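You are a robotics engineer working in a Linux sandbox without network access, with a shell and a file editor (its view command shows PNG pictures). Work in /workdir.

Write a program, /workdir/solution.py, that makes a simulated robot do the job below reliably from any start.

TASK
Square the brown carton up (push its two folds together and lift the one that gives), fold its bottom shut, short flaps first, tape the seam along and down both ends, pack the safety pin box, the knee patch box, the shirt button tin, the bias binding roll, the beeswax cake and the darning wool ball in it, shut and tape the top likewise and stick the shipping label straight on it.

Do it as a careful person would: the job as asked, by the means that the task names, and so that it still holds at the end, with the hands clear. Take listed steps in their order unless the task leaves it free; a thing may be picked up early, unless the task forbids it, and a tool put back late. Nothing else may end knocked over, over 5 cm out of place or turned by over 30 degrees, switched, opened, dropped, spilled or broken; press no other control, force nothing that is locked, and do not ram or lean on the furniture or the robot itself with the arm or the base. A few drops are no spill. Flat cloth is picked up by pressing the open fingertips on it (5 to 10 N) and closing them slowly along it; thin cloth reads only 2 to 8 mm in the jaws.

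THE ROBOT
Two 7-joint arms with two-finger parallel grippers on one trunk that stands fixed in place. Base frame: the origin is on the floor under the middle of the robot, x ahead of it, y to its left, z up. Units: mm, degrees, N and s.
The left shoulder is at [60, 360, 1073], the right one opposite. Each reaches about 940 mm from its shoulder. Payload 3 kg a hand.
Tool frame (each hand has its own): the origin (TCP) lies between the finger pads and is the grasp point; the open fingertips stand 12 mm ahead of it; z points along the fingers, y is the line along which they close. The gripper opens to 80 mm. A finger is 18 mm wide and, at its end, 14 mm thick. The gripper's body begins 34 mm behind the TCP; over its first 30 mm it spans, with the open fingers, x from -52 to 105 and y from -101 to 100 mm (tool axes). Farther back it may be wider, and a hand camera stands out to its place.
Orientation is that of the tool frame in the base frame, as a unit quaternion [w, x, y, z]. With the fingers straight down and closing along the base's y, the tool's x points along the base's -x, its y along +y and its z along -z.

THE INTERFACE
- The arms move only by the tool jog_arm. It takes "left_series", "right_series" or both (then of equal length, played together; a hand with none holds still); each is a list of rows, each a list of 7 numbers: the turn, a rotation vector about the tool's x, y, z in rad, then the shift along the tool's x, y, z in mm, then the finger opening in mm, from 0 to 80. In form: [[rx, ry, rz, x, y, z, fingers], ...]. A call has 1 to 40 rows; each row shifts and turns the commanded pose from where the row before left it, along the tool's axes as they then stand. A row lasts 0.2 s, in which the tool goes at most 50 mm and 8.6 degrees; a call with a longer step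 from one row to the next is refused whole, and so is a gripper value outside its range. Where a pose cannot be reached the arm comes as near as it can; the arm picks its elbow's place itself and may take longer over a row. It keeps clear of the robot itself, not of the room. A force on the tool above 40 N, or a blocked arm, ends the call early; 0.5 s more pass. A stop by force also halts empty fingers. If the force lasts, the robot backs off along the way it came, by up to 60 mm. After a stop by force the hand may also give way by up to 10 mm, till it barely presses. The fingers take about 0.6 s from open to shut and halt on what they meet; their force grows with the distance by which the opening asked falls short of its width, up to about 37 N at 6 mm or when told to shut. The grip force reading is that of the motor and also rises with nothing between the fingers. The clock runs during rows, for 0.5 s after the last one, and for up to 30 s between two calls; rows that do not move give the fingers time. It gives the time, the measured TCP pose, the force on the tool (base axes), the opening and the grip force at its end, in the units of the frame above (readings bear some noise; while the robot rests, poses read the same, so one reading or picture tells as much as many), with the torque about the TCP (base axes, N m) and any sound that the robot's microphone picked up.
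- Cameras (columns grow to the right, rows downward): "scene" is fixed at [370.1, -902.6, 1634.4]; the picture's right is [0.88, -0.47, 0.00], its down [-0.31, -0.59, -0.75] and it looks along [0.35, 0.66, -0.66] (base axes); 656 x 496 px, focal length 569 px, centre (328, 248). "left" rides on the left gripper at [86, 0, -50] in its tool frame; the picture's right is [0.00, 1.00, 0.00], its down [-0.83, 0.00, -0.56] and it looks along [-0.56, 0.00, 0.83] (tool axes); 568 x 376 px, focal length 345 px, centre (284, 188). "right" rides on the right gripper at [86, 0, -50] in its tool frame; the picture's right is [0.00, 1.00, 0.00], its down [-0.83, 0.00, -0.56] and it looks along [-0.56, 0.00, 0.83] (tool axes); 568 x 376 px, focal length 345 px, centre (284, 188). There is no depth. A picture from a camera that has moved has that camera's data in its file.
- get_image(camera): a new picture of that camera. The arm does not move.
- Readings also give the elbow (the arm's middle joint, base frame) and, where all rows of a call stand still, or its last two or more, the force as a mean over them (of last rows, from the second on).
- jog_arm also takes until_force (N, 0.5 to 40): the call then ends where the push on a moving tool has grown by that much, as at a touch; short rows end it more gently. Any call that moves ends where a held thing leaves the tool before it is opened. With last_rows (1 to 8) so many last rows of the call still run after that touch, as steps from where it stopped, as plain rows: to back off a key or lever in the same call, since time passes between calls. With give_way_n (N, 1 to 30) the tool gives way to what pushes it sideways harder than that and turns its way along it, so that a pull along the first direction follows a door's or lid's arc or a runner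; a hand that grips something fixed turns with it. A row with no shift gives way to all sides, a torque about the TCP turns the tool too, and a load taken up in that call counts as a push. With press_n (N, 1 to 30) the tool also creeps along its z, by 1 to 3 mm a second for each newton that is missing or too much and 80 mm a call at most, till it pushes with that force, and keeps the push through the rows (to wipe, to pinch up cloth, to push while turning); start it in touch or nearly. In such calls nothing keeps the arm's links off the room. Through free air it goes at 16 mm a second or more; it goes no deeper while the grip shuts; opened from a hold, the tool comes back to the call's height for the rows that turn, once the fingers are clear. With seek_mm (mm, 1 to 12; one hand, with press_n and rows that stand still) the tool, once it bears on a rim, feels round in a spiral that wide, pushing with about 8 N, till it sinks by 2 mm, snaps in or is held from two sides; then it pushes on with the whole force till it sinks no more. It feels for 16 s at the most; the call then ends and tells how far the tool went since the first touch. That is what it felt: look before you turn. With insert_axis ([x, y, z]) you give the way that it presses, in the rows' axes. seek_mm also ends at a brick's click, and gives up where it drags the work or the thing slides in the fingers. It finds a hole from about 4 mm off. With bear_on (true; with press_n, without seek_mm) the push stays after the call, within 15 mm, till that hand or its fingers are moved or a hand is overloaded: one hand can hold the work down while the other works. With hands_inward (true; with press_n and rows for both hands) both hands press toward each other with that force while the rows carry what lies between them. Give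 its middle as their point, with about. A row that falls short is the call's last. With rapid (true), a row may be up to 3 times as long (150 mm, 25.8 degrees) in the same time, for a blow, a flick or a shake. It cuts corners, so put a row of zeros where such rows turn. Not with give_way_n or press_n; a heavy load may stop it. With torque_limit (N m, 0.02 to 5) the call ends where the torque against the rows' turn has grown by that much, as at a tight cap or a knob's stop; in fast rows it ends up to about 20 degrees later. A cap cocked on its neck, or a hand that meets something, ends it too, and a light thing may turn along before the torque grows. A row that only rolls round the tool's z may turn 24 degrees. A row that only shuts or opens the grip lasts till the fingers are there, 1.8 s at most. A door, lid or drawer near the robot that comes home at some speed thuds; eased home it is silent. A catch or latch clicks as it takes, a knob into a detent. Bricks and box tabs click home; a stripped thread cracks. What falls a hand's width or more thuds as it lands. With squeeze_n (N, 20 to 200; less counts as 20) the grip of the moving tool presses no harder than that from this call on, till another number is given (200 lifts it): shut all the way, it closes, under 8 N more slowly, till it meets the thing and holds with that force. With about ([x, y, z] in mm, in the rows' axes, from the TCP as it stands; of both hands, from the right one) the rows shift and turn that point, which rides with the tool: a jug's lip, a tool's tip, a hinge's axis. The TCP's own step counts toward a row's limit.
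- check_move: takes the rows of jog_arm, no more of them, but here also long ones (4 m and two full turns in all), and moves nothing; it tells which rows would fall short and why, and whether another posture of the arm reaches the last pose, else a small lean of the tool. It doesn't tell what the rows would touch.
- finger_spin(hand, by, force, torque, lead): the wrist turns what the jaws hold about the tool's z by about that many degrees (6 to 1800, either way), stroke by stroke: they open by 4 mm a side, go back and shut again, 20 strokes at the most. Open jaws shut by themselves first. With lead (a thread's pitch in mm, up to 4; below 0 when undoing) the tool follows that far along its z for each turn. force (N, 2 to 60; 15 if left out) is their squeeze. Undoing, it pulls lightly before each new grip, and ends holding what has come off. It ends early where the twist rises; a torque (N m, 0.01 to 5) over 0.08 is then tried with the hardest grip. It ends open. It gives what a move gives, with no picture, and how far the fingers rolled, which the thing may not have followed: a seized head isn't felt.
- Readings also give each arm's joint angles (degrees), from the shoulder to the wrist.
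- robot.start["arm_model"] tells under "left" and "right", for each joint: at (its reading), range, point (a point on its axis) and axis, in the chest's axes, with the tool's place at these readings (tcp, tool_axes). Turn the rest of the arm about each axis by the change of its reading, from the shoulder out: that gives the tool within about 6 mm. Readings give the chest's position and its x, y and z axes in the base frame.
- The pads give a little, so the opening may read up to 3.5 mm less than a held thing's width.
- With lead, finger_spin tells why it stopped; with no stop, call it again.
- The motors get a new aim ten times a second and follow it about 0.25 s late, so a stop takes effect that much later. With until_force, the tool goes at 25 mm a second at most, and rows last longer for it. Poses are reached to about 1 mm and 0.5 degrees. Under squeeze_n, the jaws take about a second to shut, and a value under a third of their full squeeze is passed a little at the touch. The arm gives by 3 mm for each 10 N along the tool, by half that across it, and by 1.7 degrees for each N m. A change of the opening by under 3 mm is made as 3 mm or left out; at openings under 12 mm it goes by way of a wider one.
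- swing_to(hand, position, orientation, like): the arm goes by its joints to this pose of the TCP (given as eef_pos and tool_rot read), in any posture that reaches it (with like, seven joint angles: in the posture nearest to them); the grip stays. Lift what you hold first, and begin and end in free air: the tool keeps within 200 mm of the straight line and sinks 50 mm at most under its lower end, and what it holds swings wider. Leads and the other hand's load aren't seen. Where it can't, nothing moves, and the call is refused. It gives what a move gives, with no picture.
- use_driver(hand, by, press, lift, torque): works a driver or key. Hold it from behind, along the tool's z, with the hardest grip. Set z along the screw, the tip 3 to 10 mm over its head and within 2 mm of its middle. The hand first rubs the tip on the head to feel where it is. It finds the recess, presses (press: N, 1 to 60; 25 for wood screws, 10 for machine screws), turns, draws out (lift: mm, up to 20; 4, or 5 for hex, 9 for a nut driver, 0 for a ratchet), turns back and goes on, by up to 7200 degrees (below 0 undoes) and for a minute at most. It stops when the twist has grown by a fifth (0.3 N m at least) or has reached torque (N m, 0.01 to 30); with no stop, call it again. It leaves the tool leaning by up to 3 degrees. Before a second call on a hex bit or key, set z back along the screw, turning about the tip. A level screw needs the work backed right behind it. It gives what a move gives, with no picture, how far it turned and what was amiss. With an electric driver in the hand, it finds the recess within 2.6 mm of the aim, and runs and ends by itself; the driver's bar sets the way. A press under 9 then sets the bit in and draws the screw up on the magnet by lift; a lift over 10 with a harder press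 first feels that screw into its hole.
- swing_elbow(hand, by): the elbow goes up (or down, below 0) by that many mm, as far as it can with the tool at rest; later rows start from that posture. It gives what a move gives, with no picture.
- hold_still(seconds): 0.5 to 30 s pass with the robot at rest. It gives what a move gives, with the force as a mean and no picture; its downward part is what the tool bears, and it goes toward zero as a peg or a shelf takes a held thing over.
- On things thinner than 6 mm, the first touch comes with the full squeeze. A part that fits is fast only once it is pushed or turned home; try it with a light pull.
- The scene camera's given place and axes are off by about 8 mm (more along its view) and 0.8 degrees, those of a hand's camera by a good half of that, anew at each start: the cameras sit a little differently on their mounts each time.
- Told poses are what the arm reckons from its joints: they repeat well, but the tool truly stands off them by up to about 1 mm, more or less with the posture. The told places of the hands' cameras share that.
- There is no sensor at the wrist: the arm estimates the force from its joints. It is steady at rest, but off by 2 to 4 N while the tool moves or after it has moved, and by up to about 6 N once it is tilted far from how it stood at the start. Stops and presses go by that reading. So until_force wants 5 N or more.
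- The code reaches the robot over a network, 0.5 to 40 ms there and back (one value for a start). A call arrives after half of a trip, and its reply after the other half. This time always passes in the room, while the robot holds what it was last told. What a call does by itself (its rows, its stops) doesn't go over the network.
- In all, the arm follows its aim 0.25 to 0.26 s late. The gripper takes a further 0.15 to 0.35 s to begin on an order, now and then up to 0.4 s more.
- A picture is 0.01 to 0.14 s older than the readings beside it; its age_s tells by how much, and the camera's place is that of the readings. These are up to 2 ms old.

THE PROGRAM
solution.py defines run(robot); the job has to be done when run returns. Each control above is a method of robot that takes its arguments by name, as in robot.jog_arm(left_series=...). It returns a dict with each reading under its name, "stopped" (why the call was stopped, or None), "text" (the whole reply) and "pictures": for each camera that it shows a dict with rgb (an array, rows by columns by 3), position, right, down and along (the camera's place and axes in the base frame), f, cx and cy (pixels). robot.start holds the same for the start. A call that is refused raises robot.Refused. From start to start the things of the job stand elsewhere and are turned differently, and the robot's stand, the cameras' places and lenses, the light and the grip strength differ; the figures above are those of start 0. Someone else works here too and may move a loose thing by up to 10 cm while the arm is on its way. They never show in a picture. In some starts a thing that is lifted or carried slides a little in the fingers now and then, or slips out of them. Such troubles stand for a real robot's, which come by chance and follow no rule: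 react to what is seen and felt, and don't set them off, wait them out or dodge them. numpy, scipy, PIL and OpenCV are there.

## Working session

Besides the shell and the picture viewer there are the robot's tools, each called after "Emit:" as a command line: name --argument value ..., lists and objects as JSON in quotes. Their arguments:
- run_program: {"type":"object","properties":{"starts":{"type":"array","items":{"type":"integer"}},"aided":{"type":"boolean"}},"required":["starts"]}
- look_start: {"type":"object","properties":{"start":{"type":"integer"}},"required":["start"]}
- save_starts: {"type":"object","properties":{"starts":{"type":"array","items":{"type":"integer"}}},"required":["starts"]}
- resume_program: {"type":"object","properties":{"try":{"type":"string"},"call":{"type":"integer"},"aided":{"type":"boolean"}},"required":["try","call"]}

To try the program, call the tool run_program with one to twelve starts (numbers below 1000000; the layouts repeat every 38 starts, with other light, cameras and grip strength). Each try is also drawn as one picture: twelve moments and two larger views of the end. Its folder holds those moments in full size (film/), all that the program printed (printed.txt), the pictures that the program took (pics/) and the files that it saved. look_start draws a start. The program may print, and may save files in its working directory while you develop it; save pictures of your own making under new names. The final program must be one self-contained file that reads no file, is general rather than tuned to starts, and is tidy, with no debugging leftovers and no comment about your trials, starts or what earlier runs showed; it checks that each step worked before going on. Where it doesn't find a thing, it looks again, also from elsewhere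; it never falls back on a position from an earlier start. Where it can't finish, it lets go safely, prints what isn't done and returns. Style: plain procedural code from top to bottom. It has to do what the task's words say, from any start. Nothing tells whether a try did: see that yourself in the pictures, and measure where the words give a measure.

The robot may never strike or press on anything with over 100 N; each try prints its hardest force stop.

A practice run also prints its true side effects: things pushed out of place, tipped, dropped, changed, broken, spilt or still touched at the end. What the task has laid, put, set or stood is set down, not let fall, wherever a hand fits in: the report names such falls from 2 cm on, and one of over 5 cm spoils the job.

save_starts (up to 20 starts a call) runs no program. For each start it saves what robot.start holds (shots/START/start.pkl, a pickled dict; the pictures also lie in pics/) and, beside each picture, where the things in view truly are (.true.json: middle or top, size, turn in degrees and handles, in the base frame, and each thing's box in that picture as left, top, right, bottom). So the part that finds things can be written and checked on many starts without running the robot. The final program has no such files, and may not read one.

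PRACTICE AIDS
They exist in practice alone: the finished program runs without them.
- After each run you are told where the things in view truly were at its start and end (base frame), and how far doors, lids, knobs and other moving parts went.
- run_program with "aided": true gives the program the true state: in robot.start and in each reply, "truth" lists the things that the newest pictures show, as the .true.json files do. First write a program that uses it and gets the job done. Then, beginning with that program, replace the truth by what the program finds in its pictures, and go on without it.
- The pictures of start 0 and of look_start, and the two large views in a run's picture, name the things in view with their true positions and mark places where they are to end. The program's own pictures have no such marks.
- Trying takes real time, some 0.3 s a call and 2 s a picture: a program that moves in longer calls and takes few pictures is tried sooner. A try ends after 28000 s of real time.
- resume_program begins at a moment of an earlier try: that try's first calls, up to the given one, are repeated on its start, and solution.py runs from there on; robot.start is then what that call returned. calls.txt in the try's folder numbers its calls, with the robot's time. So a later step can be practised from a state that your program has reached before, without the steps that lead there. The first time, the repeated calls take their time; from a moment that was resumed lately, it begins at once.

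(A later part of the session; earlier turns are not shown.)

Emit:
run_program --starts '[222,225,226,228,230,233,236,239,246,250,255,261]' --aided false

```text
start 222: the program ran to its end; ended at 891 s after 421 calls; force stops 1, the hardest at 44 N; side effects: none; picture: runs/119_start222/film.png
truly, at the start (base frame, mm): brown carton middle [585.0, 40.0, 882.0], turned -90.0 degrees; safety pin box middle [500.0, 373.0, 896.0], turned -11.0 degrees; brown carton inside top [545.0, 40.0, 958.0], turned -90.0 degrees; knee patch box middle [589.0, 350.0, 898.0], turned -19.0 degrees; shirt button tin middle [678.0, 327.0, 897.0], turned -11.0 degrees; bias binding roll middle [523.0, 462.0, 899.0], turned -19.0 degrees; beeswax cake middle [612.0, 439.0, 896.0], turned -11.0 degrees; darning wool ball middle [701.0, 416.0, 901.0], turned -19.0 degrees; shipping label middle [534.0, -460.0, 955.0], turned -90.0 degrees; brown carton back wall middle [585.0, -110.0, 891.0], turned to 178.0 degrees (shut 90.0, open 0.0); brown carton back top flap middle [669.0, -110.0, 891.0], turned to 0.0 degrees (shut 90.0, open 0.0); brown carton back bottom flap middle [501.0, -110.0, 891.0], turned to 0.0 degrees (shut 90.0, open 0.0); order tray middle [601.0, 394.0, 887.0], turned -15.0 degrees; teal tape gun middle [610.0, -319.0, 909.0], turned 0.0 degrees; brown carton front top flap middle [669.0, 40.0, 882.0], turned to 0.0 degrees (shut 90.0, open 0.0); brown carton front bottom flap middle [501.0, 40.0, 882.0], turned to 0.0 degrees (shut 90.0, open 0.0)
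truly, at the end (base frame, mm): brown carton middle [671.0, 9.0, 927.0], turned -82.0 degrees; shipping label middle [596.0, -2.0, 975.0], turned 8.0 degrees; label feeder middle [560.0, -460.0, 917.0], turned -90.0 degrees; order tray middle [601.0, 395.0, 887.0], turned -14.0 degrees; teal tape gun middle [609.0, -330.0, 909.0], turned -1.0 degrees; repair ticket middle [520.0, 610.0, 881.0], turned -90.0 degrees; rubber stamp middle [620.0, 610.0, 919.0], turned -90.0 degrees; button packet middle [510.0, -670.0, 883.0], turned -90.0 degrees; gummed tape dispenser lever middle [655.0, 772.0, 1066.0], turned to -0.0 degrees (shut 0.0, open 65.0)
truly, parts that move: brown carton back wall turns from 90 (shut) to 0 (open) degrees: 178 at the start, 89.6 to 178 on the way, 90.1 at the end; brown carton back top flap turns from 90 (shut) to 0 (open) degrees: 0 at the start, -109.9 to 90.3 on the way, 90.3 at the end; brown carton back bottom flap turns from 90 (shut) to 0 (open) degrees: 0 at the start, -12.2 to 90.3 on the way, 90 at the end; brown carton front top flap turns from 90 (shut) to 0 (open) degrees: 0 at the start, -108.3 to 90.3 on the way, 90.3 at the end; brown carton front bottom flap turns from 90 (shut) to 0 (open) degrees: 0 at the start, -7.8 to 90.3 on the way, 90 at the end; brown carton left wall turns from 90 (shut) to 0 (open) degrees: 2 at the start, 2 to 90.4 on the way, 89.9 at the end; gummed tape dispenser lever turns from 0 (shut) to 65 (open) degrees: -0 at the start, -0 to -0 on the way, -0 at the end; brown carton right top flap turns from 90 (shut) to 0 (open) degrees: -0 at the start, -47.1 to 90 on the way, 90 at the end
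Once more: a hand met something.
The carton is packed, taped and labelled.

start 225: the program ran to its end; ended at 846 s after 399 calls; force stops 0; side effects: none; picture: runs/119_start225/film.png
truly, at the start (base frame, mm): brown carton middle [650.0, 2.0, 882.0], turned -89.0 degrees; safety pin box middle [641.0, 257.0, 896.0], turned 95.0 degrees; brown carton inside top [611.0, 1.0, 958.0], turned -89.0 degrees; knee patch box middle [641.0, 349.0, 898.0], turned 87.0 degrees; shirt button tin middle [640.0, 441.0, 897.0], turned 95.0 degrees; bias binding roll middle [549.0, 256.0, 899.0], turned 87.0 degrees; beeswax cake middle [549.0, 348.0, 896.0], turned 95.0 degrees; darning wool ball middle [548.0, 440.0, 901.0], turned 87.0 degrees; shipping label middle [543.0, -463.0, 955.0], turned -87.0 degrees; brown carton back wall middle [654.0, -148.0, 891.0], turned to 178.0 degrees (shut 90.0, open 0.0); brown carton back bottom flap middle [570.0, -150.0, 891.0], turned to 0.0 degrees (shut 90.0, open 0.0); brown carton back top flap middle [738.0, -146.0, 891.0], turned to 0.0 degrees (shut 90.0, open 0.0); brown carton left wall middle [649.0, 37.0, 888.0], turned to 2.0 degrees (shut 90.0, open 0.0); brown carton front bottom flap middle [566.0, 0.0, 882.0], turned to 0.0 degrees (shut 90.0, open 0.0); brown carton front top flap middle [734.0, 4.0, 882.0], turned to 0.0 degrees (shut 90.0, open 0.0); order tray middle [595.0, 349.0, 887.0], turned 91.0 degrees
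truly, at the end (base frame, mm): brown carton middle [673.0, 2.0, 927.0], turned -83.0 degrees; shipping label middle [595.0, -3.0, 975.0], turned 7.0 degrees; label feeder middle [569.0, -462.0, 917.0], turned -87.0 degrees; order tray middle [595.0, 349.0, 887.0], turned 91.0 degrees; teal tape gun middle [662.0, -323.0, 909.0], turned -1.0 degrees; button packet middle [560.0, -670.0, 883.0], turned -90.0 degrees
truly, parts that move: brown carton back wall turns from 90 (shut) to 0 (open) degrees: 178 at the start, 89.6 to 178 on the way, 90 at the end; brown carton back bottom flap turns from 90 (shut) to 0 (open) degrees: 0 at the start, -11.5 to 90.2 on the way, 90 at the end; brown carton back top flap turns from 90 (shut) to 0 (open) degrees: 0 at the start, -110.1 to 90.3 on the way, 90.3 at the end; brown carton left wall turns from 90 (shut) to 0 (open) degrees: 2 at the start, 2 to 90.4 on the way, 90 at the end; brown carton front bottom flap turns from 90 (shut) to 0 (open) degrees: 0 at the start, -6.8 to 90.3 on the way, 90 at the end; brown carton front top flap turns from 90 (shut) to 0 (open) degrees: 0 at the start, -109.3 to 90.3 on the way, 90.3 at the end; brown carton left top flap turns from 90 (shut) to 0 (open) degrees: 0 at the start, -47.5 to 90 on the way, 90 at the end; brown carton right wall turns from 90 (shut) to 0 (open) degrees: 2 at the start, 2 to 90.4 on the way, 90 at the end
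The carton is packed, taped and labelled.

start 226: the program ran to its end; ended at 829 s after 389 calls; force stops 0; side effects: none; picture: runs/119_start226/film.png
truly, at the start (base frame, mm): brown carton middle [535.0, 40.0, 882.0], turned -90.0 degrees; safety pin box middle [489.0, 252.0, 896.0], turned 14.0 degrees; brown carton inside top [495.0, 40.0, 958.0], turned -90.0 degrees; knee patch box middle [579.0, 268.0, 898.0], turned 6.0 degrees; shirt button tin middle [670.0, 284.0, 897.0], turned 14.0 degrees; bias binding roll middle [472.0, 342.0, 899.0], turned 6.0 degrees; beeswax cake middle [563.0, 358.0, 896.0], turned 14.0 degrees; darning wool ball middle [653.0, 375.0, 901.0], turned 6.0 degrees; shipping label middle [484.0, -460.0, 955.0], turned -90.0 degrees; order tray middle [571.0, 313.0, 887.0], turned 10.0 degrees; brown carton back top flap middle [619.0, -110.0, 891.0], turned to 0.0 degrees (shut 90.0, open 0.0); brown carton back wall middle [535.0, -110.0, 891.0], turned to 178.0 degrees (shut 90.0, open 0.0); brown carton right wall middle [535.0, -145.0, 884.0], turned to 2.0 degrees (shut 90.0, open 0.0); brown carton front top flap middle [619.0, 40.0, 882.0], turned to 0.0 degrees (shut 90.0, open 0.0); brown carton back bottom flap middle [451.0, -110.0, 891.0], turned to 0.0 degrees (shut 90.0, open 0.0); brown carton left top flap middle [615.0, 75.0, 888.0], turned to 0.0 degrees (shut 90.0, open 0.0)
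truly, at the end (base frame, mm): brown carton middle [671.0, 3.0, 927.0], turned -83.0 degrees; shipping label middle [594.0, -3.0, 975.0], turned 7.0 degrees; label feeder middle [510.0, -460.0, 917.0], turned -90.0 degrees; teal tape gun middle [561.0, -325.0, 909.0], turned -2.0 degrees; order tray middle [571.0, 312.0, 887.0], turned 10.0 degrees; repair ticket middle [470.0, 610.0, 881.0], turned -90.0 degrees; rubber stamp middle [570.0, 610.0, 919.0], turned -90.0 degrees; button packet middle [460.0, -670.0, 883.0], turned -90.0 degrees
truly, parts that move: brown carton back top flap turns from 90 (shut) to 0 (open) degrees: 0 at the start, -110.2 to 90.3 on the way, 90.3 at the end; brown carton back wall turns from 90 (shut) to 0 (open) degrees: 178 at the start, 89.6 to 178 on the way, 90.1 at the end; brown carton right wall turns from 90 (shut) to 0 (open) degrees: 2 at the start, 2 to 90.4 on the way, 89.9 at the end; brown carton front top flap turns from 90 (shut) to 0 (open) degrees: 0 at the start, -109 to 90.3 on the way, 90.3 at the end; brown carton back bottom flap turns from 90 (shut) to 0 (open) degrees: 0 at the start, -11 to 90.1 on the way, 90 at the end; brown carton left top flap turns from 90 (shut) to 0 (open) degrees: 0 at the start, -47.5 to 90 on the way, 90 at the end; brown carton right bottom flap turns from 90 (shut) to 0 (open) degrees: -0 at the start, -0 to 89.8 on the way, 89.7 at the end; brown carton left wall turns from 90 (shut) to 0 (open) degrees: 2 at the start, 2 to 90.4 on the way, 89.9 at the end
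The carton is packed, taped and labelled.

start 228: the program ran to its end; ended at 836 s after 403 calls; force stops 0; side effects: none; picture: runs/119_start228/film.png
truly, at the start (base frame, mm): brown carton middle [670.0, -89.0, 882.0], turned -70.0 degrees; safety pin box middle [651.0, 142.0, 896.0], turned 4.0 degrees; brown carton inside top [633.0, -103.0, 958.0], turned -70.0 degrees; knee patch box middle [743.0, 141.0, 898.0], turned -4.0 degrees; shirt button tin middle [835.0, 140.0, 897.0], turned 4.0 degrees; bias binding roll middle [652.0, 234.0, 899.0], turned -4.0 degrees; beeswax cake middle [744.0, 233.0, 896.0], turned 4.0 degrees; darning wool ball middle [836.0, 232.0, 901.0], turned -4.0 degrees; shipping label middle [647.0, -592.0, 955.0], turned -83.0 degrees; brown carton front bottom flap middle [591.0, -118.0, 882.0], turned to 0.0 degrees (shut 90.0, open 0.0); brown carton left bottom flap middle [583.0, -83.0, 888.0], turned to 0.0 degrees (shut 90.0, open 0.0); brown carton back bottom flap middle [641.0, -259.0, 891.0], turned to 0.0 degrees (shut 90.0, open 0.0); brown carton right bottom flap middle [657.0, -291.0, 884.0], turned to -0.0 degrees (shut 90.0, open 0.0); brown carton left wall middle [658.0, -56.0, 888.0], turned to 2.0 degrees (shut 90.0, open 0.0); brown carton back wall middle [720.0, -231.0, 891.0], turned to 178.0 degrees (shut 90.0, open 0.0); brown carton left top flap middle [734.0, -30.0, 888.0], turned to 0.0 degrees (shut 90.0, open 0.0)
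truly, at the end (base frame, mm): brown carton middle [690.0, -46.0, 927.0], turned -86.0 degrees; shipping label middle [617.0, -45.0, 975.0], turned 3.0 degrees; repair ticket middle [620.0, 510.0, 881.0], turned -90.0 degrees; label feeder middle [673.0, -589.0, 917.0], turned -83.0 degrees; gummed tape dispenser lever middle [755.0, 672.0, 1066.0], turned to -0.0 degrees (shut 0.0, open 65.0); rubber stamp middle [720.0, 510.0, 919.0], turned -90.0 degrees; brown carton right top flap middle [619.0, -124.0, 969.0], turned to 90.0 degrees (shut 90.0, open 0.0); teal tape gun middle [709.0, -440.0, 909.0], turned -1.0 degrees
truly, parts that move: brown carton front bottom flap turns from 90 (shut) to 0 (open) degrees: 0 at the start, -6.8 to 90.3 on the way, 90 at the end; brown carton left bottom flap turns from 90 (shut) to 0 (open) degrees: 0 at the start, 0 to 90 on the way, 89.7 at the end; brown carton back bottom flap turns from 90 (shut) to 0 (open) degrees: 0 at the start, -12.6 to 90.3 on the way, 90 at the end; brown carton right bottom flap turns from 90 (shut) to 0 (open) degrees: -0 at the start, -0 to 90 on the way, 89.7 at the end; brown carton left wall turns from 90 (shut) to 0 (open) degrees: 2 at the start, 2 to 90.4 on the way, 90 at the end; brown carton back wall turns from 90 (shut) to 0 (open) degrees: 178 at the start, 89.6 to 178 on the way, 90 at the end; brown carton left top flap turns from 90 (shut) to 0 (open) degrees: 0 at the start, -47.4 to 90 on the way, 90 at the end; brown carton back top flap turns from 90 (shut) to 0 (open) degrees: 0 at the start, -111.3 to 90.3 on the way, 90.3 at the end
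The carton is packed, taped and labelled.

start 230: the program ran to its end; ended at 846 s after 402 calls; force stops 0; side effects: none; picture: runs/119_start230/film.png
truly, at the start (base frame, mm): brown carton middle [535.0, -10.0, 882.0], turned -90.0 degrees; safety pin box middle [463.0, 275.0, 896.0], turned -13.0 degrees; brown carton inside top [495.0, -10.0, 958.0], turned -90.0 degrees; knee patch box middle [551.0, 248.0, 898.0], turned -21.0 degrees; shirt button tin middle [639.0, 221.0, 897.0], turned -13.0 degrees; bias binding roll middle [490.0, 363.0, 899.0], turned -21.0 degrees; beeswax cake middle [578.0, 336.0, 896.0], turned -13.0 degrees; darning wool ball middle [666.0, 309.0, 901.0], turned -21.0 degrees; shipping label middle [484.0, -510.0, 955.0], turned -90.0 degrees; brown carton back top flap middle [619.0, -160.0, 891.0], turned to 0.0 degrees (shut 90.0, open 0.0); brown carton right top flap middle [615.0, -195.0, 884.0], turned to -0.0 degrees (shut 90.0, open 0.0); brown carton back wall middle [535.0, -160.0, 891.0], turned to 178.0 degrees (shut 90.0, open 0.0); brown carton right wall middle [535.0, -195.0, 884.0], turned to 2.0 degrees (shut 90.0, open 0.0); teal tape gun middle [560.0, -369.0, 909.0], turned 0.0 degrees; brown carton back bottom flap middle [451.0, -160.0, 891.0], turned to 0.0 degrees (shut 90.0, open 0.0); brown carton right bottom flap middle [455.0, -195.0, 884.0], turned to -0.0 degrees (shut 90.0, open 0.0)
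truly, at the end (base frame, mm): brown carton middle [671.0, 0.0, 927.0], turned -83.0 degrees; shipping label middle [594.0, -11.0, 975.0], turned 7.0 degrees; label feeder middle [510.0, -510.0, 917.0], turned -90.0 degrees; teal tape gun middle [562.0, -372.0, 909.0], turned 0.0 degrees; order tray middle [565.0, 292.0, 887.0], turned -17.0 degrees
truly, parts that move: brown carton back top flap turns from 90 (shut) to 0 (open) degrees: 0 at the start, -110.1 to 90.3 on the way, 90.3 at the end; brown carton right top flap turns from 90 (shut) to 0 (open) degrees: -0 at the start, -47.5 to 90 on the way, 90 at the end; brown carton back wall turns from 90 (shut) to 0 (open) degrees: 178 at the start, 89.6 to 178 on the way, 89.9 at the end; brown carton right wall turns from 90 (shut) to 0 (open) degrees: 2 at the start, 2 to 90.4 on the way, 90.1 at the end; brown carton back bottom flap turns from 90 (shut) to 0 (open) degrees: 0 at the start, -10.2 to 90.3 on the way, 90 at the end; brown carton right bottom flap turns from 90 (shut) to 0 (open) degrees: -0 at the start, -0 to 90 on the way, 89.7 at the end; gummed tape dispenser lever turns from 0 (shut) to 65 (open) degrees: -0 at the start, -0 to -0 on the way, -0 at the end; brown carton front top flap turns from 90 (shut) to 0 (open) degrees: 0 at the start, -108.7 to 90.3 on the way, 90.3 at the end
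The carton is packed, taped and labelled.

start 233: the program ran to its end; ended at 908 s after 425 calls; force stops 0; side effects: none; picture: runs/119_start233/film.png
truly, at the start (base frame, mm): brown carton middle [625.0, -128.0, 882.0], turned -106.0 degrees; safety pin box middle [805.0, 157.0, 896.0], turned 136.0 degrees; brown carton inside top [587.0, -116.0, 958.0], turned -106.0 degrees; knee patch box middle [744.0, 225.0, 898.0], turned 128.0 degrees; shirt button tin middle [682.0, 294.0, 897.0], turned 136.0 degrees; bias binding roll middle [736.0, 96.0, 899.0], turned 128.0 degrees; beeswax cake middle [675.0, 164.0, 896.0], turned 136.0 degrees; darning wool ball middle [614.0, 233.0, 901.0], turned 128.0 degrees; shipping label middle [574.0, -631.0, 955.0], turned -103.0 degrees; brown carton back bottom flap middle [503.0, -248.0, 891.0], turned to 0.0 degrees (shut 90.0, open 0.0); brown carton back wall middle [583.0, -271.0, 891.0], turned to 178.0 degrees (shut 90.0, open 0.0); brown carton right bottom flap middle [496.0, -283.0, 884.0], turned to -0.0 degrees (shut 90.0, open 0.0); brown carton right wall middle [573.0, -305.0, 884.0], turned to 2.0 degrees (shut 90.0, open 0.0); brown carton back top flap middle [663.0, -295.0, 891.0], turned to 0.0 degrees (shut 90.0, open 0.0); brown carton right top flap middle [650.0, -328.0, 884.0], turned to -0.0 degrees (shut 90.0, open 0.0); brown carton front bottom flap middle [545.0, -104.0, 882.0], turned to 0.0 degrees (shut 90.0, open 0.0)
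truly, at the end (base frame, mm): brown carton middle [673.0, -72.0, 927.0], turned -88.0 degrees; shipping label middle [597.0, -70.0, 976.0], turned 2.0 degrees; gummed tape dispenser lever middle [705.0, 622.0, 1066.0], turned to -0.0 degrees (shut 0.0, open 65.0); repair ticket middle [570.0, 460.0, 881.0], turned -90.0 degrees; rubber stamp middle [670.0, 460.0, 919.0], turned -90.0 degrees; label feeder middle [600.0, -637.0, 917.0], turned -103.0 degrees; brown carton right top flap middle [599.0, -148.0, 969.0], turned to 89.6 degrees (shut 90.0, open 0.0); brown carton right wall middle [600.0, -186.0, 927.0], turned to 90.0 degrees (shut 90.0, open 0.0); teal tape gun middle [693.0, -480.0, 909.0], turned 0.0 degrees
truly, parts that move: brown carton back bottom flap turns from 90 (shut) to 0 (open) degrees: 0 at the start, -10.7 to 90.3 on the way, 90 at the end; brown carton back wall turns from 90 (shut) to 0 (open) degrees: 178 at the start, 89.6 to 178 on the way, 90 at the end; brown carton right bottom flap turns from 90 (shut) to 0 (open) degrees: -0 at the start, -0 to 90 on the way, 89.7 at the end; brown carton right wall turns from 90 (shut) to 0 (open) degrees: 2 at the start, 2 to 90.4 on the way, 90 at the end; brown carton back top flap turns from 90 (shut) to 0 (open) degrees: 0 at the start, -110.4 to 90.3 on the way, 88.7 at the end; brown carton right top flap turns from 90 (shut) to 0 (open) degrees: -0 at the start, -47 to 89.6 on the way, 89.6 at the end; brown carton front bottom flap turns from 90 (shut) to 0 (open) degrees: 0 at the start, -6.7 to 90.3 on the way, 90 at the end; gummed tape dispenser lever turns from 0 (shut) to 65 (open) degrees: -0 at the start, -0 to -0 on the way, -0 at the end
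Once more: the tape gun slipped out of the fingers.
The carton is packed, taped and labelled.

start 236: the program ran to its end; ended at 768 s after 374 calls; force stops 0; side effects: none; picture: runs/119_start236/film.png
truly, at the start (base frame, mm): brown carton middle [655.0, 56.0, 882.0], turned -54.0 degrees; safety pin box middle [681.0, 374.0, 896.0], turned -27.0 degrees; brown carton inside top [623.0, 33.0, 958.0], turned -54.0 degrees; knee patch box middle [760.0, 327.0, 898.0], turned -35.0 degrees; shirt button tin middle [839.0, 280.0, 897.0], turned -27.0 degrees; bias binding roll middle [728.0, 453.0, 899.0], turned -35.0 degrees; beeswax cake middle [807.0, 406.0, 896.0], turned -27.0 degrees; darning wool ball middle [886.0, 359.0, 901.0], turned -35.0 degrees; shipping label middle [669.0, -505.0, 955.0], turned -89.0 degrees; brown carton back bottom flap middle [675.0, -115.0, 891.0], turned to 0.0 degrees (shut 90.0, open 0.0); brown carton right bottom flap middle [699.0, -141.0, 884.0], turned to -0.0 degrees (shut 90.0, open 0.0); brown carton back wall middle [743.0, -65.0, 891.0], turned to 178.0 degrees (shut 90.0, open 0.0); brown carton front bottom flap middle [587.0, 7.0, 882.0], turned to 0.0 degrees (shut 90.0, open 0.0); brown carton left bottom flap middle [570.0, 37.0, 888.0], turned to 0.0 degrees (shut 90.0, open 0.0); brown carton left wall middle [635.0, 84.0, 888.0], turned to 2.0 degrees (shut 90.0, open 0.0); brown carton back top flap middle [811.0, -16.0, 891.0], turned to 0.0 degrees (shut 90.0, open 0.0)
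truly, at the end (base frame, mm): brown carton middle [683.0, 19.0, 927.0], turned -83.0 degrees; safety pin box middle [644.0, 13.0, 894.0], turned -173.0 degrees; brown carton inside top [607.0, 10.0, 888.0], turned -83.0 degrees; knee patch box middle [576.0, 4.0, 897.0], turned 96.0 degrees; shirt button tin middle [644.0, 12.0, 917.0], turned -20.0 degrees; bias binding roll middle [575.0, 5.0, 923.0], turned 141.0 degrees; beeswax cake middle [576.0, 4.0, 948.0], turned 156.0 degrees; darning wool ball middle [642.0, 12.0, 945.0], turned -28.0 degrees; shipping label middle [669.0, -505.0, 955.0], turned -89.0 degrees; label feeder middle [694.0, -505.0, 917.0], turned -89.0 degrees; repair ticket middle [620.0, 610.0, 881.0], turned -90.0 degrees
truly, parts that move: brown carton back bottom flap turns from 90 (shut) to 0 (open) degrees: 0 at the start, -10.7 to 90.2 on the way, 90 at the end; brown carton right bottom flap turns from 90 (shut) to 0 (open) degrees: -0 at the start, -0 to 90 on the way, 89.7 at the end; brown carton back wall turns from 90 (shut) to 0 (open) degrees: 178 at the start, 89.7 to 178 on the way, 90.4 at the end; brown carton front bottom flap turns from 90 (shut) to 0 (open) degrees: 0 at the start, -6.8 to 90.3 on the way, 90 at the end; brown carton left bottom flap turns from 90 (shut) to 0 (open) degrees: 0 at the start, 0 to 90 on the way, 89.7 at the end; brown carton left wall turns from 90 (shut) to 0 (open) degrees: 2 at the start, 2 to 90.3 on the way, 89.6 at the end; brown carton back top flap turns from 90 (shut) to 0 (open) degrees: 0 at the start, -109.7 to 90.2 on the way, 25.6 at the end; brown carton left top flap turns from 90 (shut) to 0 (open) degrees: 0 at the start, -47.6 to 89.9 on the way, 84.6 at the end
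Stopped: the tape gun's roller did not find the carton. Not done: taping the top, labelling.

start 239: the program ran to its end; ended at 826 s after 395 calls; force stops 0; side effects: none; picture: runs/119_start239/film.png
truly, at the start (base frame, mm): brown carton middle [731.0, 75.0, 882.0], turned -90.0 degrees; safety pin box middle [616.0, 341.0, 896.0], turned 13.0 degrees; brown carton inside top [691.0, 75.0, 958.0], turned -90.0 degrees; knee patch box middle [707.0, 355.0, 898.0], turned 5.0 degrees; shirt button tin middle [798.0, 370.0, 897.0], turned 13.0 degrees; bias binding roll middle [601.0, 431.0, 899.0], turned 5.0 degrees; beeswax cake middle [692.0, 446.0, 896.0], turned 13.0 degrees; darning wool ball middle [783.0, 461.0, 901.0], turned 5.0 degrees; shipping label middle [604.0, -435.0, 955.0], turned -89.0 degrees; brown carton back bottom flap middle [647.0, -75.0, 891.0], turned to 0.0 degrees (shut 90.0, open 0.0); order tray middle [700.0, 401.0, 887.0], turned 9.0 degrees; brown carton back wall middle [731.0, -75.0, 891.0], turned to 178.0 degrees (shut 90.0, open 0.0); teal tape gun middle [701.0, -276.0, 909.0], turned -1.0 degrees; brown carton front bottom flap middle [647.0, 75.0, 882.0], turned to 0.0 degrees (shut 90.0, open 0.0); brown carton left bottom flap middle [651.0, 110.0, 888.0], turned to 0.0 degrees (shut 90.0, open 0.0); brown carton back top flap middle [815.0, -75.0, 891.0], turned to 0.0 degrees (shut 90.0, open 0.0)
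truly, at the end (base frame, mm): brown carton middle [680.0, 58.0, 927.0], turned -78.0 degrees; shipping label middle [605.0, 42.0, 975.0], turned 11.0 degrees; label feeder middle [630.0, -434.0, 917.0], turned -89.0 degrees; button packet middle [610.0, -620.0, 883.0], turned -90.0 degrees; brown carton left wall middle [581.0, 151.0, 927.0], turned to 89.7 degrees (shut 90.0, open 0.0); brown carton left top flap middle [589.0, 113.0, 969.0], turned to 90.0 degrees (shut 90.0, open 0.0); order tray middle [701.0, 399.0, 887.0], turned 10.0 degrees
truly, parts that move: brown carton back bottom flap turns from 90 (shut) to 0 (open) degrees: 0 at the start, -10.8 to 90.3 on the way, 90 at the end; brown carton back wall turns from 90 (shut) to 0 (open) degrees: 178 at the start, 89.6 to 178 on the way, 90.3 at the end; brown carton front bottom flap turns from 90 (shut) to 0 (open) degrees: 0 at the start, -7.3 to 90.3 on the way, 90 at the end; brown carton left bottom flap turns from 90 (shut) to 0 (open) degrees: 0 at the start, 0 to 90 on the way, 89.7 at the end; brown carton back top flap turns from 90 (shut) to 0 (open) degrees: 0 at the start, -109.8 to 90.3 on the way, 90.3 at the end; brown carton right wall turns from 90 (shut) to 0 (open) degrees: 2 at the start, 2 to 90.4 on the way, 89.7 at the end; brown carton right bottom flap turns from 90 (shut) to 0 (open) degrees: -0 at the start, -0 to 90 on the way, 89.7 at the end; brown carton right top flap turns from 90 (shut) to 0 (open) degrees: -0 at the start, -47.3 to 90 on the way, 90 at the end
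The carton is packed, taped and labelled.

start 246: the program ran to its end; ended at 885 s after 423 calls; force stops 0; side effects: none; picture: runs/119_start246/film.png
truly, at the start (base frame, mm): brown carton middle [595.0, -21.0, 882.0], turned -54.0 degrees; safety pin box middle [615.0, 291.0, 896.0], turned -18.0 degrees; knee patch box middle [701.0, 257.0, 898.0], turned -26.0 degrees; shirt button tin middle [786.0, 223.0, 897.0], turned -18.0 degrees; bias binding roll middle [650.0, 377.0, 899.0], turned -26.0 degrees; beeswax cake middle [735.0, 343.0, 896.0], turned -18.0 degrees; darning wool ball middle [821.0, 309.0, 901.0], turned -26.0 degrees; shipping label middle [577.0, -530.0, 955.0], turned -103.0 degrees; brown carton back bottom flap middle [616.0, -191.0, 891.0], turned to 0.0 degrees (shut 90.0, open 0.0); brown carton back wall middle [683.0, -142.0, 891.0], turned to 178.0 degrees (shut 90.0, open 0.0); brown carton back top flap middle [751.0, -92.0, 891.0], turned to 0.0 degrees (shut 90.0, open 0.0); teal tape gun middle [647.0, -373.0, 909.0], turned 5.0 degrees; order tray middle [718.0, 300.0, 887.0], turned -22.0 degrees; brown carton front bottom flap middle [527.0, -71.0, 882.0], turned to 0.0 degrees (shut 90.0, open 0.0); brown carton left top flap middle [638.0, 55.0, 888.0], turned to 0.0 degrees (shut 90.0, open 0.0); brown carton left bottom flap middle [509.0, -40.0, 888.0], turned to 0.0 degrees (shut 90.0, open 0.0)
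truly, at the end (base frame, mm): brown carton middle [669.0, -4.0, 927.0], turned -83.0 degrees; shipping label middle [593.0, -14.0, 975.0], turned 6.0 degrees; label feeder middle [602.0, -536.0, 917.0], turned -103.0 degrees; repair ticket middle [570.0, 560.0, 881.0], turned -90.0 degrees; teal tape gun middle [652.0, -376.0, 909.0], turned 4.0 degrees; rubber stamp middle [670.0, 560.0, 919.0], turned -90.0 degrees; gummed tape dispenser lever middle [705.0, 722.0, 1066.0], turned to -0.0 degrees (shut 0.0, open 65.0)
truly, parts that move: brown carton back bottom flap turns from 90 (shut) to 0 (open) degrees: 0 at the start, -10.8 to 90.3 on the way, 90 at the end; brown carton back wall turns from 90 (shut) to 0 (open) degrees: 178 at the start, 89.5 to 178 on the way, 90 at the end; brown carton back top flap turns from 90 (shut) to 0 (open) degrees: 0 at the start, -109.9 to 90.3 on the way, 90.3 at the end; brown carton front bottom flap turns from 90 (shut) to 0 (open) degrees: 0 at the start, -7 to 90.3 on the way, 90 at the end; brown carton left top flap turns from 90 (shut) to 0 (open) degrees: 0 at the start, -47.4 to 90 on the way, 90 at the end; brown carton left bottom flap turns from 90 (shut) to 0 (open) degrees: 0 at the start, 0 to 90 on the way, 89.7 at the end; brown carton left wall turns from 90 (shut) to 0 (open) degrees: 2 at the start, 2 to 90.5 on the way, 90 at the end; brown carton front top flap turns from 90 (shut) to 0 (open) degrees: 0 at the start, -108.6 to 90.3 on the way, 90.3 at the end
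The carton is packed, taped and labelled.

start 250: the program ran to its end; ended at 822 s after 396 calls; force stops 0; side effects: none; picture: runs/119_start250/film.png
truly, at the start (base frame, mm): brown carton middle [592.0, -95.0, 882.0], turned -98.0 degrees; safety pin box middle [741.0, 305.0, 896.0], turned -138.0 degrees; brown carton inside top [552.0, -90.0, 958.0], turned -98.0 degrees; knee patch box middle [669.0, 249.0, 898.0], turned -146.0 degrees; shirt button tin middle [596.0, 192.0, 897.0], turned -138.0 degrees; bias binding roll middle [798.0, 232.0, 899.0], turned -146.0 degrees; beeswax cake middle [725.0, 176.0, 896.0], turned -138.0 degrees; darning wool ball middle [652.0, 120.0, 901.0], turned -146.0 degrees; shipping label middle [511.0, -637.0, 955.0], turned -111.0 degrees; brown carton back top flap middle [655.0, -255.0, 891.0], turned to 0.0 degrees (shut 90.0, open 0.0); brown carton back wall middle [572.0, -244.0, 891.0], turned to 178.0 degrees (shut 90.0, open 0.0); brown carton right top flap middle [646.0, -289.0, 884.0], turned to -0.0 degrees (shut 90.0, open 0.0); brown carton right wall middle [567.0, -279.0, 884.0], turned to 2.0 degrees (shut 90.0, open 0.0); brown carton back bottom flap middle [489.0, -233.0, 891.0], turned to 0.0 degrees (shut 90.0, open 0.0); brown carton front top flap middle [675.0, -106.0, 882.0], turned to 0.0 degrees (shut 90.0, open 0.0); brown carton right bottom flap middle [488.0, -268.0, 884.0], turned to -0.0 degrees (shut 90.0, open 0.0)
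truly, at the end (base frame, mm): brown carton middle [669.0, -98.0, 927.0], turned -90.0 degrees; shipping label middle [589.0, -93.0, 975.0], turned 0.0 degrees; gummed tape dispenser lever middle [655.0, 622.0, 1066.0], turned to -0.0 degrees (shut 0.0, open 65.0); repair ticket middle [520.0, 460.0, 881.0], turned -90.0 degrees; rubber stamp middle [620.0, 460.0, 919.0], turned -90.0 degrees; teal tape gun middle [623.0, -477.0, 909.0], turned 2.0 degrees; label feeder middle [535.0, -646.0, 917.0], turned -111.0 degrees; brown carton right top flap middle [591.0, -171.0, 969.0], turned to 90.0 degrees (shut 90.0, open 0.0); brown carton right wall middle [591.0, -209.0, 927.0], turned to 90.0 degrees (shut 90.0, open 0.0); brown carton back top flap middle [553.0, -97.0, 973.0], turned to 90.3 degrees (shut 90.0, open 0.0)
truly, parts that move: brown carton back top flap turns from 90 (shut) to 0 (open) degrees: 0 at the start, -109.3 to 90.3 on the way, 90.3 at the end; brown carton back wall turns from 90 (shut) to 0 (open) degrees: 178 at the start, 89.6 to 178 on the way, 90 at the end; brown carton right top flap turns from 90 (shut) to 0 (open) degrees: -0 at the start, -47 to 90 on the way, 90 at the end; brown carton right wall turns from 90 (shut) to 0 (open) degrees: 2 at the start, 2 to 90.5 on the way, 90 at the end; brown carton back bottom flap turns from 90 (shut) to 0 (open) degrees: 0 at the start, -10.2 to 90.3 on the way, 90 at the end; brown carton front top flap turns from 90 (shut) to 0 (open) degrees: 0 at the start, -108.7 to 90.3 on the way, 90.3 at the end; brown carton right bottom flap turns from 90 (shut) to 0 (open) degrees: -0 at the start, -0 to 90 on the way, 89.7 at the end; gummed tape dispenser lever turns from 0 (shut) to 65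 (open) degrees: -0 at the start, -0 to -0 on the way, -0 at the end
The carton is packed, taped and labelled.

start 255: the program ran to its end; ended at 835 s after 393 calls; force stops 0; side effects: none; picture: runs/119_start255/film.png
truly, at the start (base frame, mm): brown carton middle [685.0, -60.0, 882.0], turned -90.0 degrees; safety pin box middle [846.0, 138.0, 896.0], turned 82.0 degrees; brown carton inside top [645.0, -60.0, 958.0], turned -90.0 degrees; knee patch box middle [865.0, 228.0, 898.0], turned 74.0 degrees; shirt button tin middle [884.0, 318.0, 897.0], turned 82.0 degrees; bias binding roll middle [756.0, 157.0, 899.0], turned 74.0 degrees; beeswax cake middle [775.0, 247.0, 896.0], turned 82.0 degrees; darning wool ball middle [793.0, 337.0, 901.0], turned 74.0 degrees; shipping label middle [634.0, -560.0, 955.0], turned -90.0 degrees; brown carton back bottom flap middle [601.0, -210.0, 891.0], turned to 0.0 degrees (shut 90.0, open 0.0); brown carton right bottom flap middle [605.0, -245.0, 884.0], turned to -0.0 degrees (shut 90.0, open 0.0); brown carton front bottom flap middle [601.0, -60.0, 882.0], turned to 0.0 degrees (shut 90.0, open 0.0); brown carton left bottom flap middle [605.0, -25.0, 888.0], turned to 0.0 degrees (shut 90.0, open 0.0); brown carton back wall middle [685.0, -210.0, 891.0], turned to 178.0 degrees (shut 90.0, open 0.0); brown carton right wall middle [685.0, -245.0, 884.0], turned to 2.0 degrees (shut 90.0, open 0.0); brown carton left wall middle [685.0, -25.0, 888.0], turned to 2.0 degrees (shut 90.0, open 0.0)
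truly, at the end (base frame, mm): brown carton middle [682.0, -26.0, 927.0], turned -85.0 degrees; shipping label middle [607.0, -28.0, 975.0], turned 5.0 degrees; repair ticket middle [620.0, 510.0, 881.0], turned -90.0 degrees; label feeder middle [660.0, -560.0, 917.0], turned -90.0 degrees; gummed tape dispenser lever middle [755.0, 672.0, 1066.0], turned to -0.0 degrees (shut 0.0, open 65.0); rubber stamp middle [720.0, 510.0, 919.0], turned -90.0 degrees
truly, parts that move: brown carton back bottom flap turns from 90 (shut) to 0 (open) degrees: 0 at the start, -12.5 to 90.3 on the way, 90 at the end; brown carton right bottom flap turns from 90 (shut) to 0 (open) degrees: -0 at the start, -0 to 90 on the way, 89.7 at the end; brown carton front bottom flap turns from 90 (shut) to 0 (open) degrees: 0 at the start, -6.9 to 90.3 on the way, 90 at the end; brown carton left bottom flap turns from 90 (shut) to 0 (open) degrees: 0 at the start, 0 to 90 on the way, 89.7 at the end; brown carton back wall turns from 90 (shut) to 0 (open) degrees: 178 at the start, 89.6 to 178 on the way, 90.2 at the end; brown carton right wall turns from 90 (shut) to 0 (open) degrees: 2 at the start, 2 to 90.4 on the way, 89.8 at the end; brown carton left wall turns from 90 (shut) to 0 (open) degrees: 2 at the start, 2 to 90.4 on the way, 89.8 at the end; brown carton back top flap turns from 90 (shut) to 0 (open) degrees: 0 at the start, -110.1 to 90.3 on the way, 90.3 at the end
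The carton is packed, taped and labelled.

start 261: the program ran to its end; ended at 901 s after 425 calls; force stops 0; side effects: none; picture: runs/119_start261/film.png
truly, at the start (base frame, mm): brown carton middle [543.0, -13.0, 882.0], turned -19.0 degrees; safety pin box middle [515.0, 321.0, 896.0], turned 15.0 degrees; brown carton inside top [530.0, -50.0, 958.0], turned -19.0 degrees; knee patch box middle [606.0, 338.0, 898.0], turned 7.0 degrees; shirt button tin middle [696.0, 355.0, 897.0], turned 15.0 degrees; bias binding roll middle [498.0, 412.0, 899.0], turned 7.0 degrees; beeswax cake middle [588.0, 429.0, 896.0], turned 15.0 degrees; darning wool ball middle [679.0, 446.0, 901.0], turned 7.0 degrees; shipping label middle [462.0, -503.0, 955.0], turned -103.0 degrees; order tray middle [597.0, 384.0, 887.0], turned 11.0 degrees; brown carton back bottom flap middle [658.0, -140.0, 891.0], turned to 0.0 degrees (shut 90.0, open 0.0); teal tape gun middle [566.0, -326.0, 909.0], turned -9.0 degrees; brown carton back wall middle [685.0, -61.0, 891.0], turned to 178.0 degrees (shut 90.0, open 0.0); brown carton front bottom flap middle [516.0, -92.0, 882.0], turned to 0.0 degrees (shut 90.0, open 0.0); brown carton left bottom flap middle [484.0, -77.0, 888.0], turned to 0.0 degrees (shut 90.0, open 0.0); rubber stamp middle [570.0, 610.0, 919.0], turned -90.0 degrees
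truly, at the end (base frame, mm): brown carton middle [670.0, -6.0, 927.0], turned -84.0 degrees; shipping label middle [593.0, -14.0, 975.0], turned 5.0 degrees; label feeder middle [487.0, -509.0, 917.0], turned -103.0 degrees; teal tape gun middle [566.0, -330.0, 909.0], turned -11.0 degrees; order tray middle [597.0, 384.0, 887.0], turned 11.0 degrees; repair ticket middle [470.0, 610.0, 881.0], turned -90.0 degrees; rubber stamp middle [570.0, 610.0, 919.0], turned -90.0 degrees; button packet middle [460.0, -670.0, 883.0], turned -90.0 degrees
truly, parts that move: brown carton back bottom flap turns from 90 (shut) to 0 (open) degrees: 0 at the start, -12.3 to 90.3 on the way, 90 at the end; brown carton back wall turns from 90 (shut) to 0 (open) degrees: 178 at the start, 89.6 to 178 on the way, 90.1 at the end; brown carton front bottom flap turns from 90 (shut) to 0 (open) degrees: 0 at the start, -7.1 to 90.3 on the way, 90 at the end; brown carton left bottom flap turns from 90 (shut) to 0 (open) degrees: 0 at the start, 0 to 90 on the way, 89.7 at the end; brown carton left wall turns from 90 (shut) to 0 (open) degrees: 2 at the start, 2 to 90.4 on the way, 89.9 at the end; brown carton back top flap turns from 90 (shut) to 0 (open) degrees: 0 at the start, -109.9 to 90.3 on the way, 90.3 at the end; brown carton front top flap turns from 90 (shut) to 0 (open) degrees: 0 at the start, -109.2 to 90.3 on the way, 90.2 at the end; brown carton left top flap turns from 90 (shut) to 0 (open) degrees: 0 at the start, -47.3 to 90 on the way, 90 at the end
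The carton is packed, taped and labelled.
```

```bash
cd /workdir && cat runs/119_start236/printed.txt && tail -40 runs/119_start236/calls.txt | cut -c1-260 && ls runs/119_start236 runs/119_start236/pics | tail -40
```

```text
Stopped: the tape gun's roller did not find the carton. Not done: taping the top, labelling.
335 708.7 s jog_arm
336 709.4 s jog_arm
337 710.2 s jog_arm
338 710.9 s jog_arm
339 713.1 s swing_to
340 713.1 s get_image
341 716.1 s swing_to
342 716.1 s get_image
343 718.3 s swing_to
344 718.3 s get_image
345 720.5 s jog_arm
346 723.1 s jog_arm
347 724.2 s jog_arm
348 725.9 s jog_arm
349 732.1 s jog_arm
350 733.2 s jog_arm
351 734.1 s jog_arm
352 735.1 s jog_arm
353 735.8 s jog_arm
354 736.5 s jog_arm
355 737.3 s jog_arm
356 738.0 s jog_arm
357 738.8 s jog_arm
358 739.5 s jog_arm
359 740.2 s jog_arm
360 741.0 s jog_arm
361 741.7 s jog_arm
362 742.4 s jog_arm
363 743.2 s jog_arm
364 745.6 s jog_arm
365 746.7 s jog_arm
366 748.7 s jog_arm
367 751.0 s swing_to
368 752.9 s jog_arm
369 759.0 s jog_arm
370 760.4 s jog_arm
371 762.1 s jog_arm
372 764.2 s jog_arm
373 765.8 s jog_arm
374 767.9 s swing_to
268_left.json
268_left.png
277_left.json
277_left.png
280_left.json
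280_left.png
290_left.json
290_left.png
293_left.json
293_left.png
303_left.json
303_left.png
306_left.json
306_left.png
316_left.json
316_left.png
319_left.json
319_left.png
329_left.json
329_left.png
332_left.json
332_left.png
343_left.json
343_left.png
344_right.json
344_right.png
352_left.json
352_left.png
353_right.json
353_right.png
362_right.json
362_right.png
364_right.json
364_right.png
388_right.json
388_right.png
390_right.json
390_right.png
392_right.json
392_right.png
```

View /workdir/runs/119_start236/film.png

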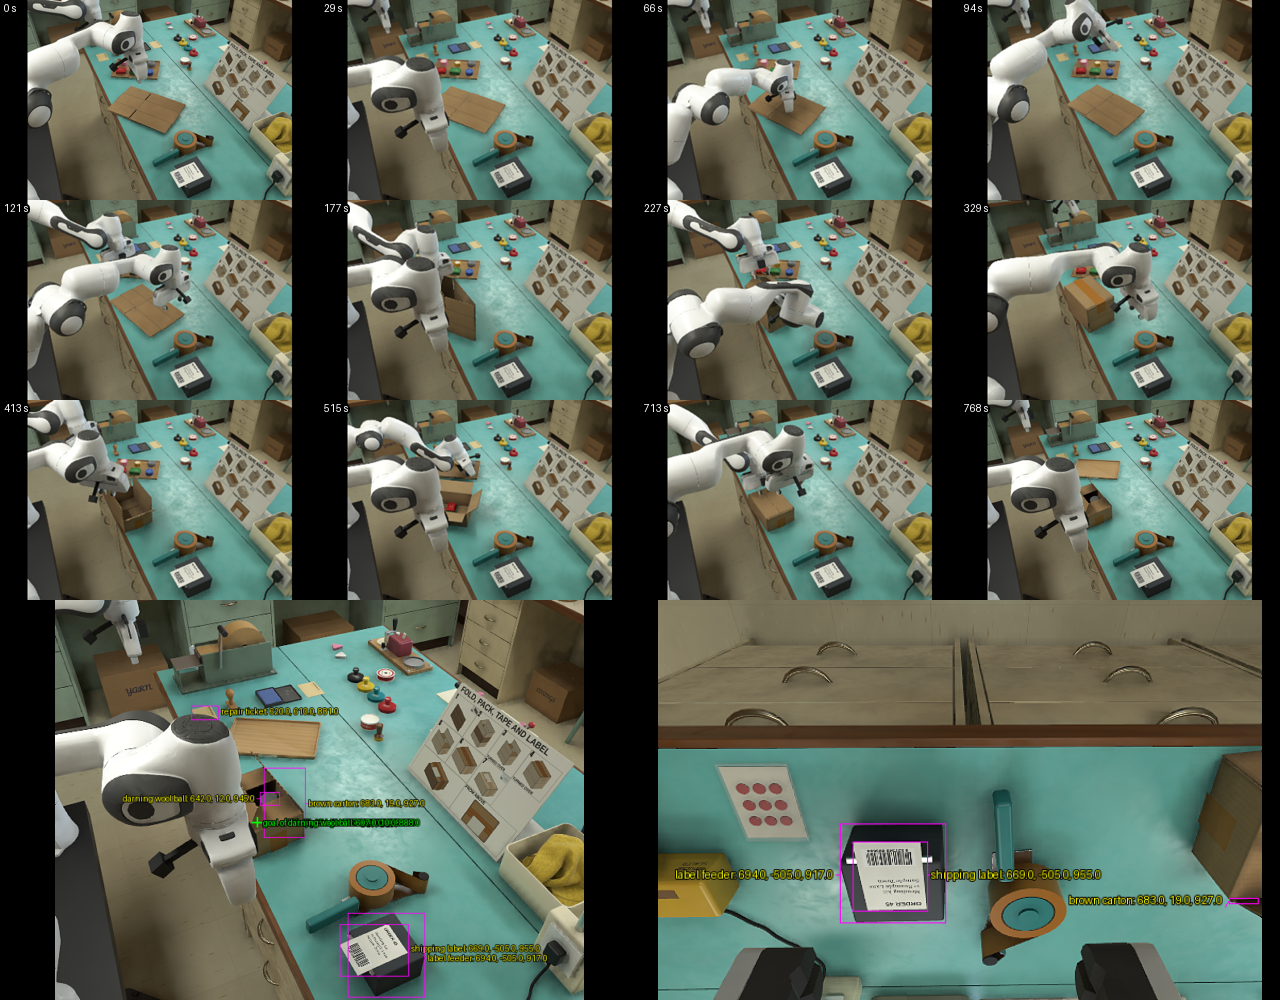

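```bash
cd /workdir && grep -n "did not find the carton" -B75 -A75 src/d_job.py
```

```text
393-    move(right=[(end + Z * 45, flap_grip(box, 90)), (end + Z * 100 - across * 60, flap_grip(box, 90))])
394-    state["box"] = box
395-
396-
397-# ---------------------------------------------------------------- taping
398-
399-GUN_UPRIGHT = (vec(680, -420, 1180), axes(heading(-45), Z))       # the gun is turned through this pose, well over the bench
400-
401-
402-def on_handle(gun, height=0.0):
403-    return spot(gun, -45, -18, BENCH + 43.5 + height), lean(heading(gun[2]), 0)
404-
405-
406-def handle_room(gun):
407-    """How far the fingers stay from the label's feeder when they take the gun."""
408-    return clearance(outline([FEEDER], state["label"]), gun, vec(-60, -68), vec(-30, 32))
409-
410-
411-def take_gun():
412-    """Looks where the gun lies, draws it clear of the feeder if need be, and lifts it by its handle."""
413-    for _ in range(8):
414-        swing("right", on_handle(state["tape gun"], 190), [on_handle(state["tape gun"])])
415-        if has_moved("tape gun", "right"):
416-            continue
417-        gun = state["tape gun"]
418-        if handle_room(gun) < 0:
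419-            state["tape gun"] = roomier(gun, handle_room)
420-            R = lean(sides(gun)[1], 0)
421-            drag("right", [put(TIP, spot(place, 36.6, 9.1, BENCH + 54), R, 70) for place in (gun, state["tape gun"])])
422-            continue
423-        move(right=[(*on_handle(gun, 70), 40), on_handle(gun, 50)])
424-        if move(right=[on_handle(gun)], mm=5, until_force=8):
425-            fingers("right", 0, squeeze_n=200)
426-            if 18 < gap("right") < 26:
427-                home = state.setdefault("gun's home", gun)
428-                return move(right=[on_handle(gun, 30), *[on_handle(place, 130) for place in np.linspace(gun, home, 3)]])
429-            fingers("right", 50)
430-        move(right=[on_handle(gun, 190)])
431-    raise Trouble("the fingers did not get the tape gun")
432-
433-
434-def put_gun_back():
435-    home, lying = state["gun's home"], aim("right")[1][2, 2] < -0.9
436-    move(right=([] if lying else [GUN_UPRIGHT]) + [on_handle(home, 130), on_handle(home, 40)], mm=48, deg=8)
437-    move(right=[on_handle(home, 12), on_handle(home, 5), on_handle(home)], mm=20)
438-    fingers("right", 50)
439-    state["tape gun"] = state.pop("gun's home")
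440-    move(right=[on_handle(home, 250)])
441-
442-
443-def crossing(box, top):
444-    """The left hand's way over the right arm, down to where it holds the carton against the roller's push."""
445-    return [(vec(705, 450, top + 205), lean(X, 21)), (spot(box, 10, 250, top + 222), lean(X, 3)),
446-            (spot(box, 10, 50, top + 170), lean(X, 8)),
447-            *[put(TIP_EDGE, spot(box, 0, 15, top + h), lean(sides(box)[0], 0), 20) for h in (70, 20, 1)]]
448-
449-
450-def run_tape(box, top):
451-    """Runs the tape up the right wall, along the seam and down the left wall. The left hand begins on the seam.
452-
453-    The seam counts as taped where the tape was heard to unroll on all three stretches, and to snap only at the end."""
454-    across, along = sides(box)
455-    offset = -10 * along
456-
457-    def roller(a, h, pitch):
458-        return put(ROLLER, spot(box, 0, a, top + h) + offset, axes(across, along * cos(pitch) + Z * sin(pitch)))
459-
460-    def press(stage, inward, newtons, stiffness):
461-        """Shifts the rest of the way until the roller presses that hard at this stage."""
462-        for _ in range(14):
463-            move(right=[roller(*stage)], mm=4)
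464-            missing = newtons + (force("right") - unloaded) @ inward
465-            if abs(missing) < 1 + stiffness / 4:
466-                return
467-            offset[:] += inward * np.clip(missing / stiffness, -4, 4)
468:        raise Trouble("the tape gun's roller did not find the carton")
469-
470-    move(right=[GUN_UPRIGHT, *[roller(a, -41, 81) for a in (-165, -145, -132)]], mm=48, deg=8)
471-    unloaded, _ = force("right"), heard()
472-    press((-121, -41, 81), along, 5, 1.3)
473-    move(right=[roller(a, h, 81) for a, h in ((-117, -41), (-117, -4), (-124, 6), (-121, 20), (-100, 20))], mm=5)
474-    if "rip" not in heard():
475-        return move(right=[roller(-140, 25, 81)])
476-    press((-100, 11.5, 81), -Z, 9, 4)
477-    move(right=[roller(-80, 11.5, 80)], mm=5)
478-
479-    over = crossing(box, top)
480-    move(left=[shifted(aim("left"), Z * 20), shifted(aim("left"), Z * 50), (over[0][0], aim("left")[1])], mm=48)
481-    swing("left", over[0], over[1:], -45, lambda angles: angles[1] > 0)
482-    move(right=[roller(-60, 11, 70), roller(0, 9.5, 55), roller(100, 8, 35)], mm=10)
483-    move(right=[roller(106, 7, 0)], deg=5)
484-    on_seam = heard()
485-
486-    move(left=over[1:-1], mm=45)
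487-    move(left=over[-1:], mm=5)
488-    bear_down("left", 15)
489-    offset += along * offset[2]
490-    move(right=[roller(120, 7, 0), roller(133, 3, 0), roller(133, -9, 1)], mm=4)
491-    heard()
492-    for stage in ((124, -9, 2), (123, -25, 11), (122, -41, 20)):
493-        press(stage, -along, 7, 2.2)
494-    move(right=[roller(134, -41, 20)], mm=4)
495-    at_end = heard()
496-    if "rip" in at_end and "rip" in on_seam and "snap" not in on_seam:
497-        state["taped"] = top
498-    move(left=over[-2::-1], mm=45)
499-    move(right=[roller(134, -41, 47), roller(164, -19, 47)], mm=15, deg=5)
500-    for h in (45, 75, 105):
501-        move(right=[roller(166, h, 47)], mm=15)
502-        if "snap" in heard():
503-            break
504-    else:
505-        need("snap" in at_end or state["taped"] != top, "the tape was not cut")
506-    move(right=[roller(0, 45, 55), roller(-170, 45, 70)], mm=48)
507-
508-
509-def grip_fallen_gun(point, R, tilts, opening, width, squeeze):
510-    """Grips a point of the gun, the hand either way round and its camera's side raised by a tilt. Returns the hand's axes."""
511-    for tilt, roll in itertools.product(tilts, (0, 180)):
512-        turned = R @ turn(Z, roll) @ turn(Y, tilt)
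513-        way = [(point - turned[:, 2] * mm, turned, opening) for mm in (45, 0)]
514-        over = within_reach("right", shifted(way[0], -turned[:, 2] * 100))
515-        if all(postures("right", waypoint, 0) for waypoint in (over, *way)):
516-            break
517-    swing("right", over, way)
518-    move(right=way[:1], mm=20)
519-    move(right=way[1:], mm=5, until_force=8)
520-    need(np.linalg.norm(aim("right")[0] - point) < 10, "the fingers met the tape gun", Miss)
521-    fingers("right", 0, squeeze_n=squeeze)
522-    need(abs(gap("right") - width) < 7, "the fingers did not get the tape gun", Miss)
523-    return turned
524-
525-
526-def turn_gun_over(middle, lie, goal):
527-    """Lifts a gun that lies on a face by its handle's end, so lightly that it hangs, and lays it down from its nose, hub up."""
528-    end, down = middle + lie @ (HANDLE_END - GUN_MIDDLE), unit(lie[:, 1] * lie[2, 1] - Z)
529-    R = grip_fallen_gun(end, axes(down, np.cross(lie[:, 1], down)), (15, 30), 48, 22, 20)
530-    ahead, camera, high = sides(goal)[0], -np.sign(R[:, 1] @ lie[:, 1]), vec(600, goal[1], 1310)
531-
532-    def lowering(angle, height):
533-        return spot(goal, 150 - 288 * sin(angle), -18, BENCH + 40 + height * cos(angle)), lean(ahead, 45 - angle / 2, camera)
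534-
535-    arc = [(end + heading(yaw_of(lie[:, 0])) * 200 * (1 - cos(a)) + Z * 350 * sin(a), R) for a in range(10, 91, 10)]
536-    move(right=[within_reach("right", waypoint) for waypoint in (*arc, (high, R))], mm=15)
537-    swing("right", (high, lean(ahead, 0, camera)), [lowering(0, 330), lowering(90, 0)])
538-    move(right=[lowering(0, 330), lowering(0, 280)], mm=15, deg=3)
539-    move(right=[lowering(0, 215)], mm=5, until_force=5)
540-    move(right=[lowering(angle, aim("right")[0][2] - BENCH - 40) for angle in range(10, 91, 10)], mm=10, deg=3)
541-    fingers("right", 48)
542-    move(right=[at_height(aim("right"), 1130)])
543-
```

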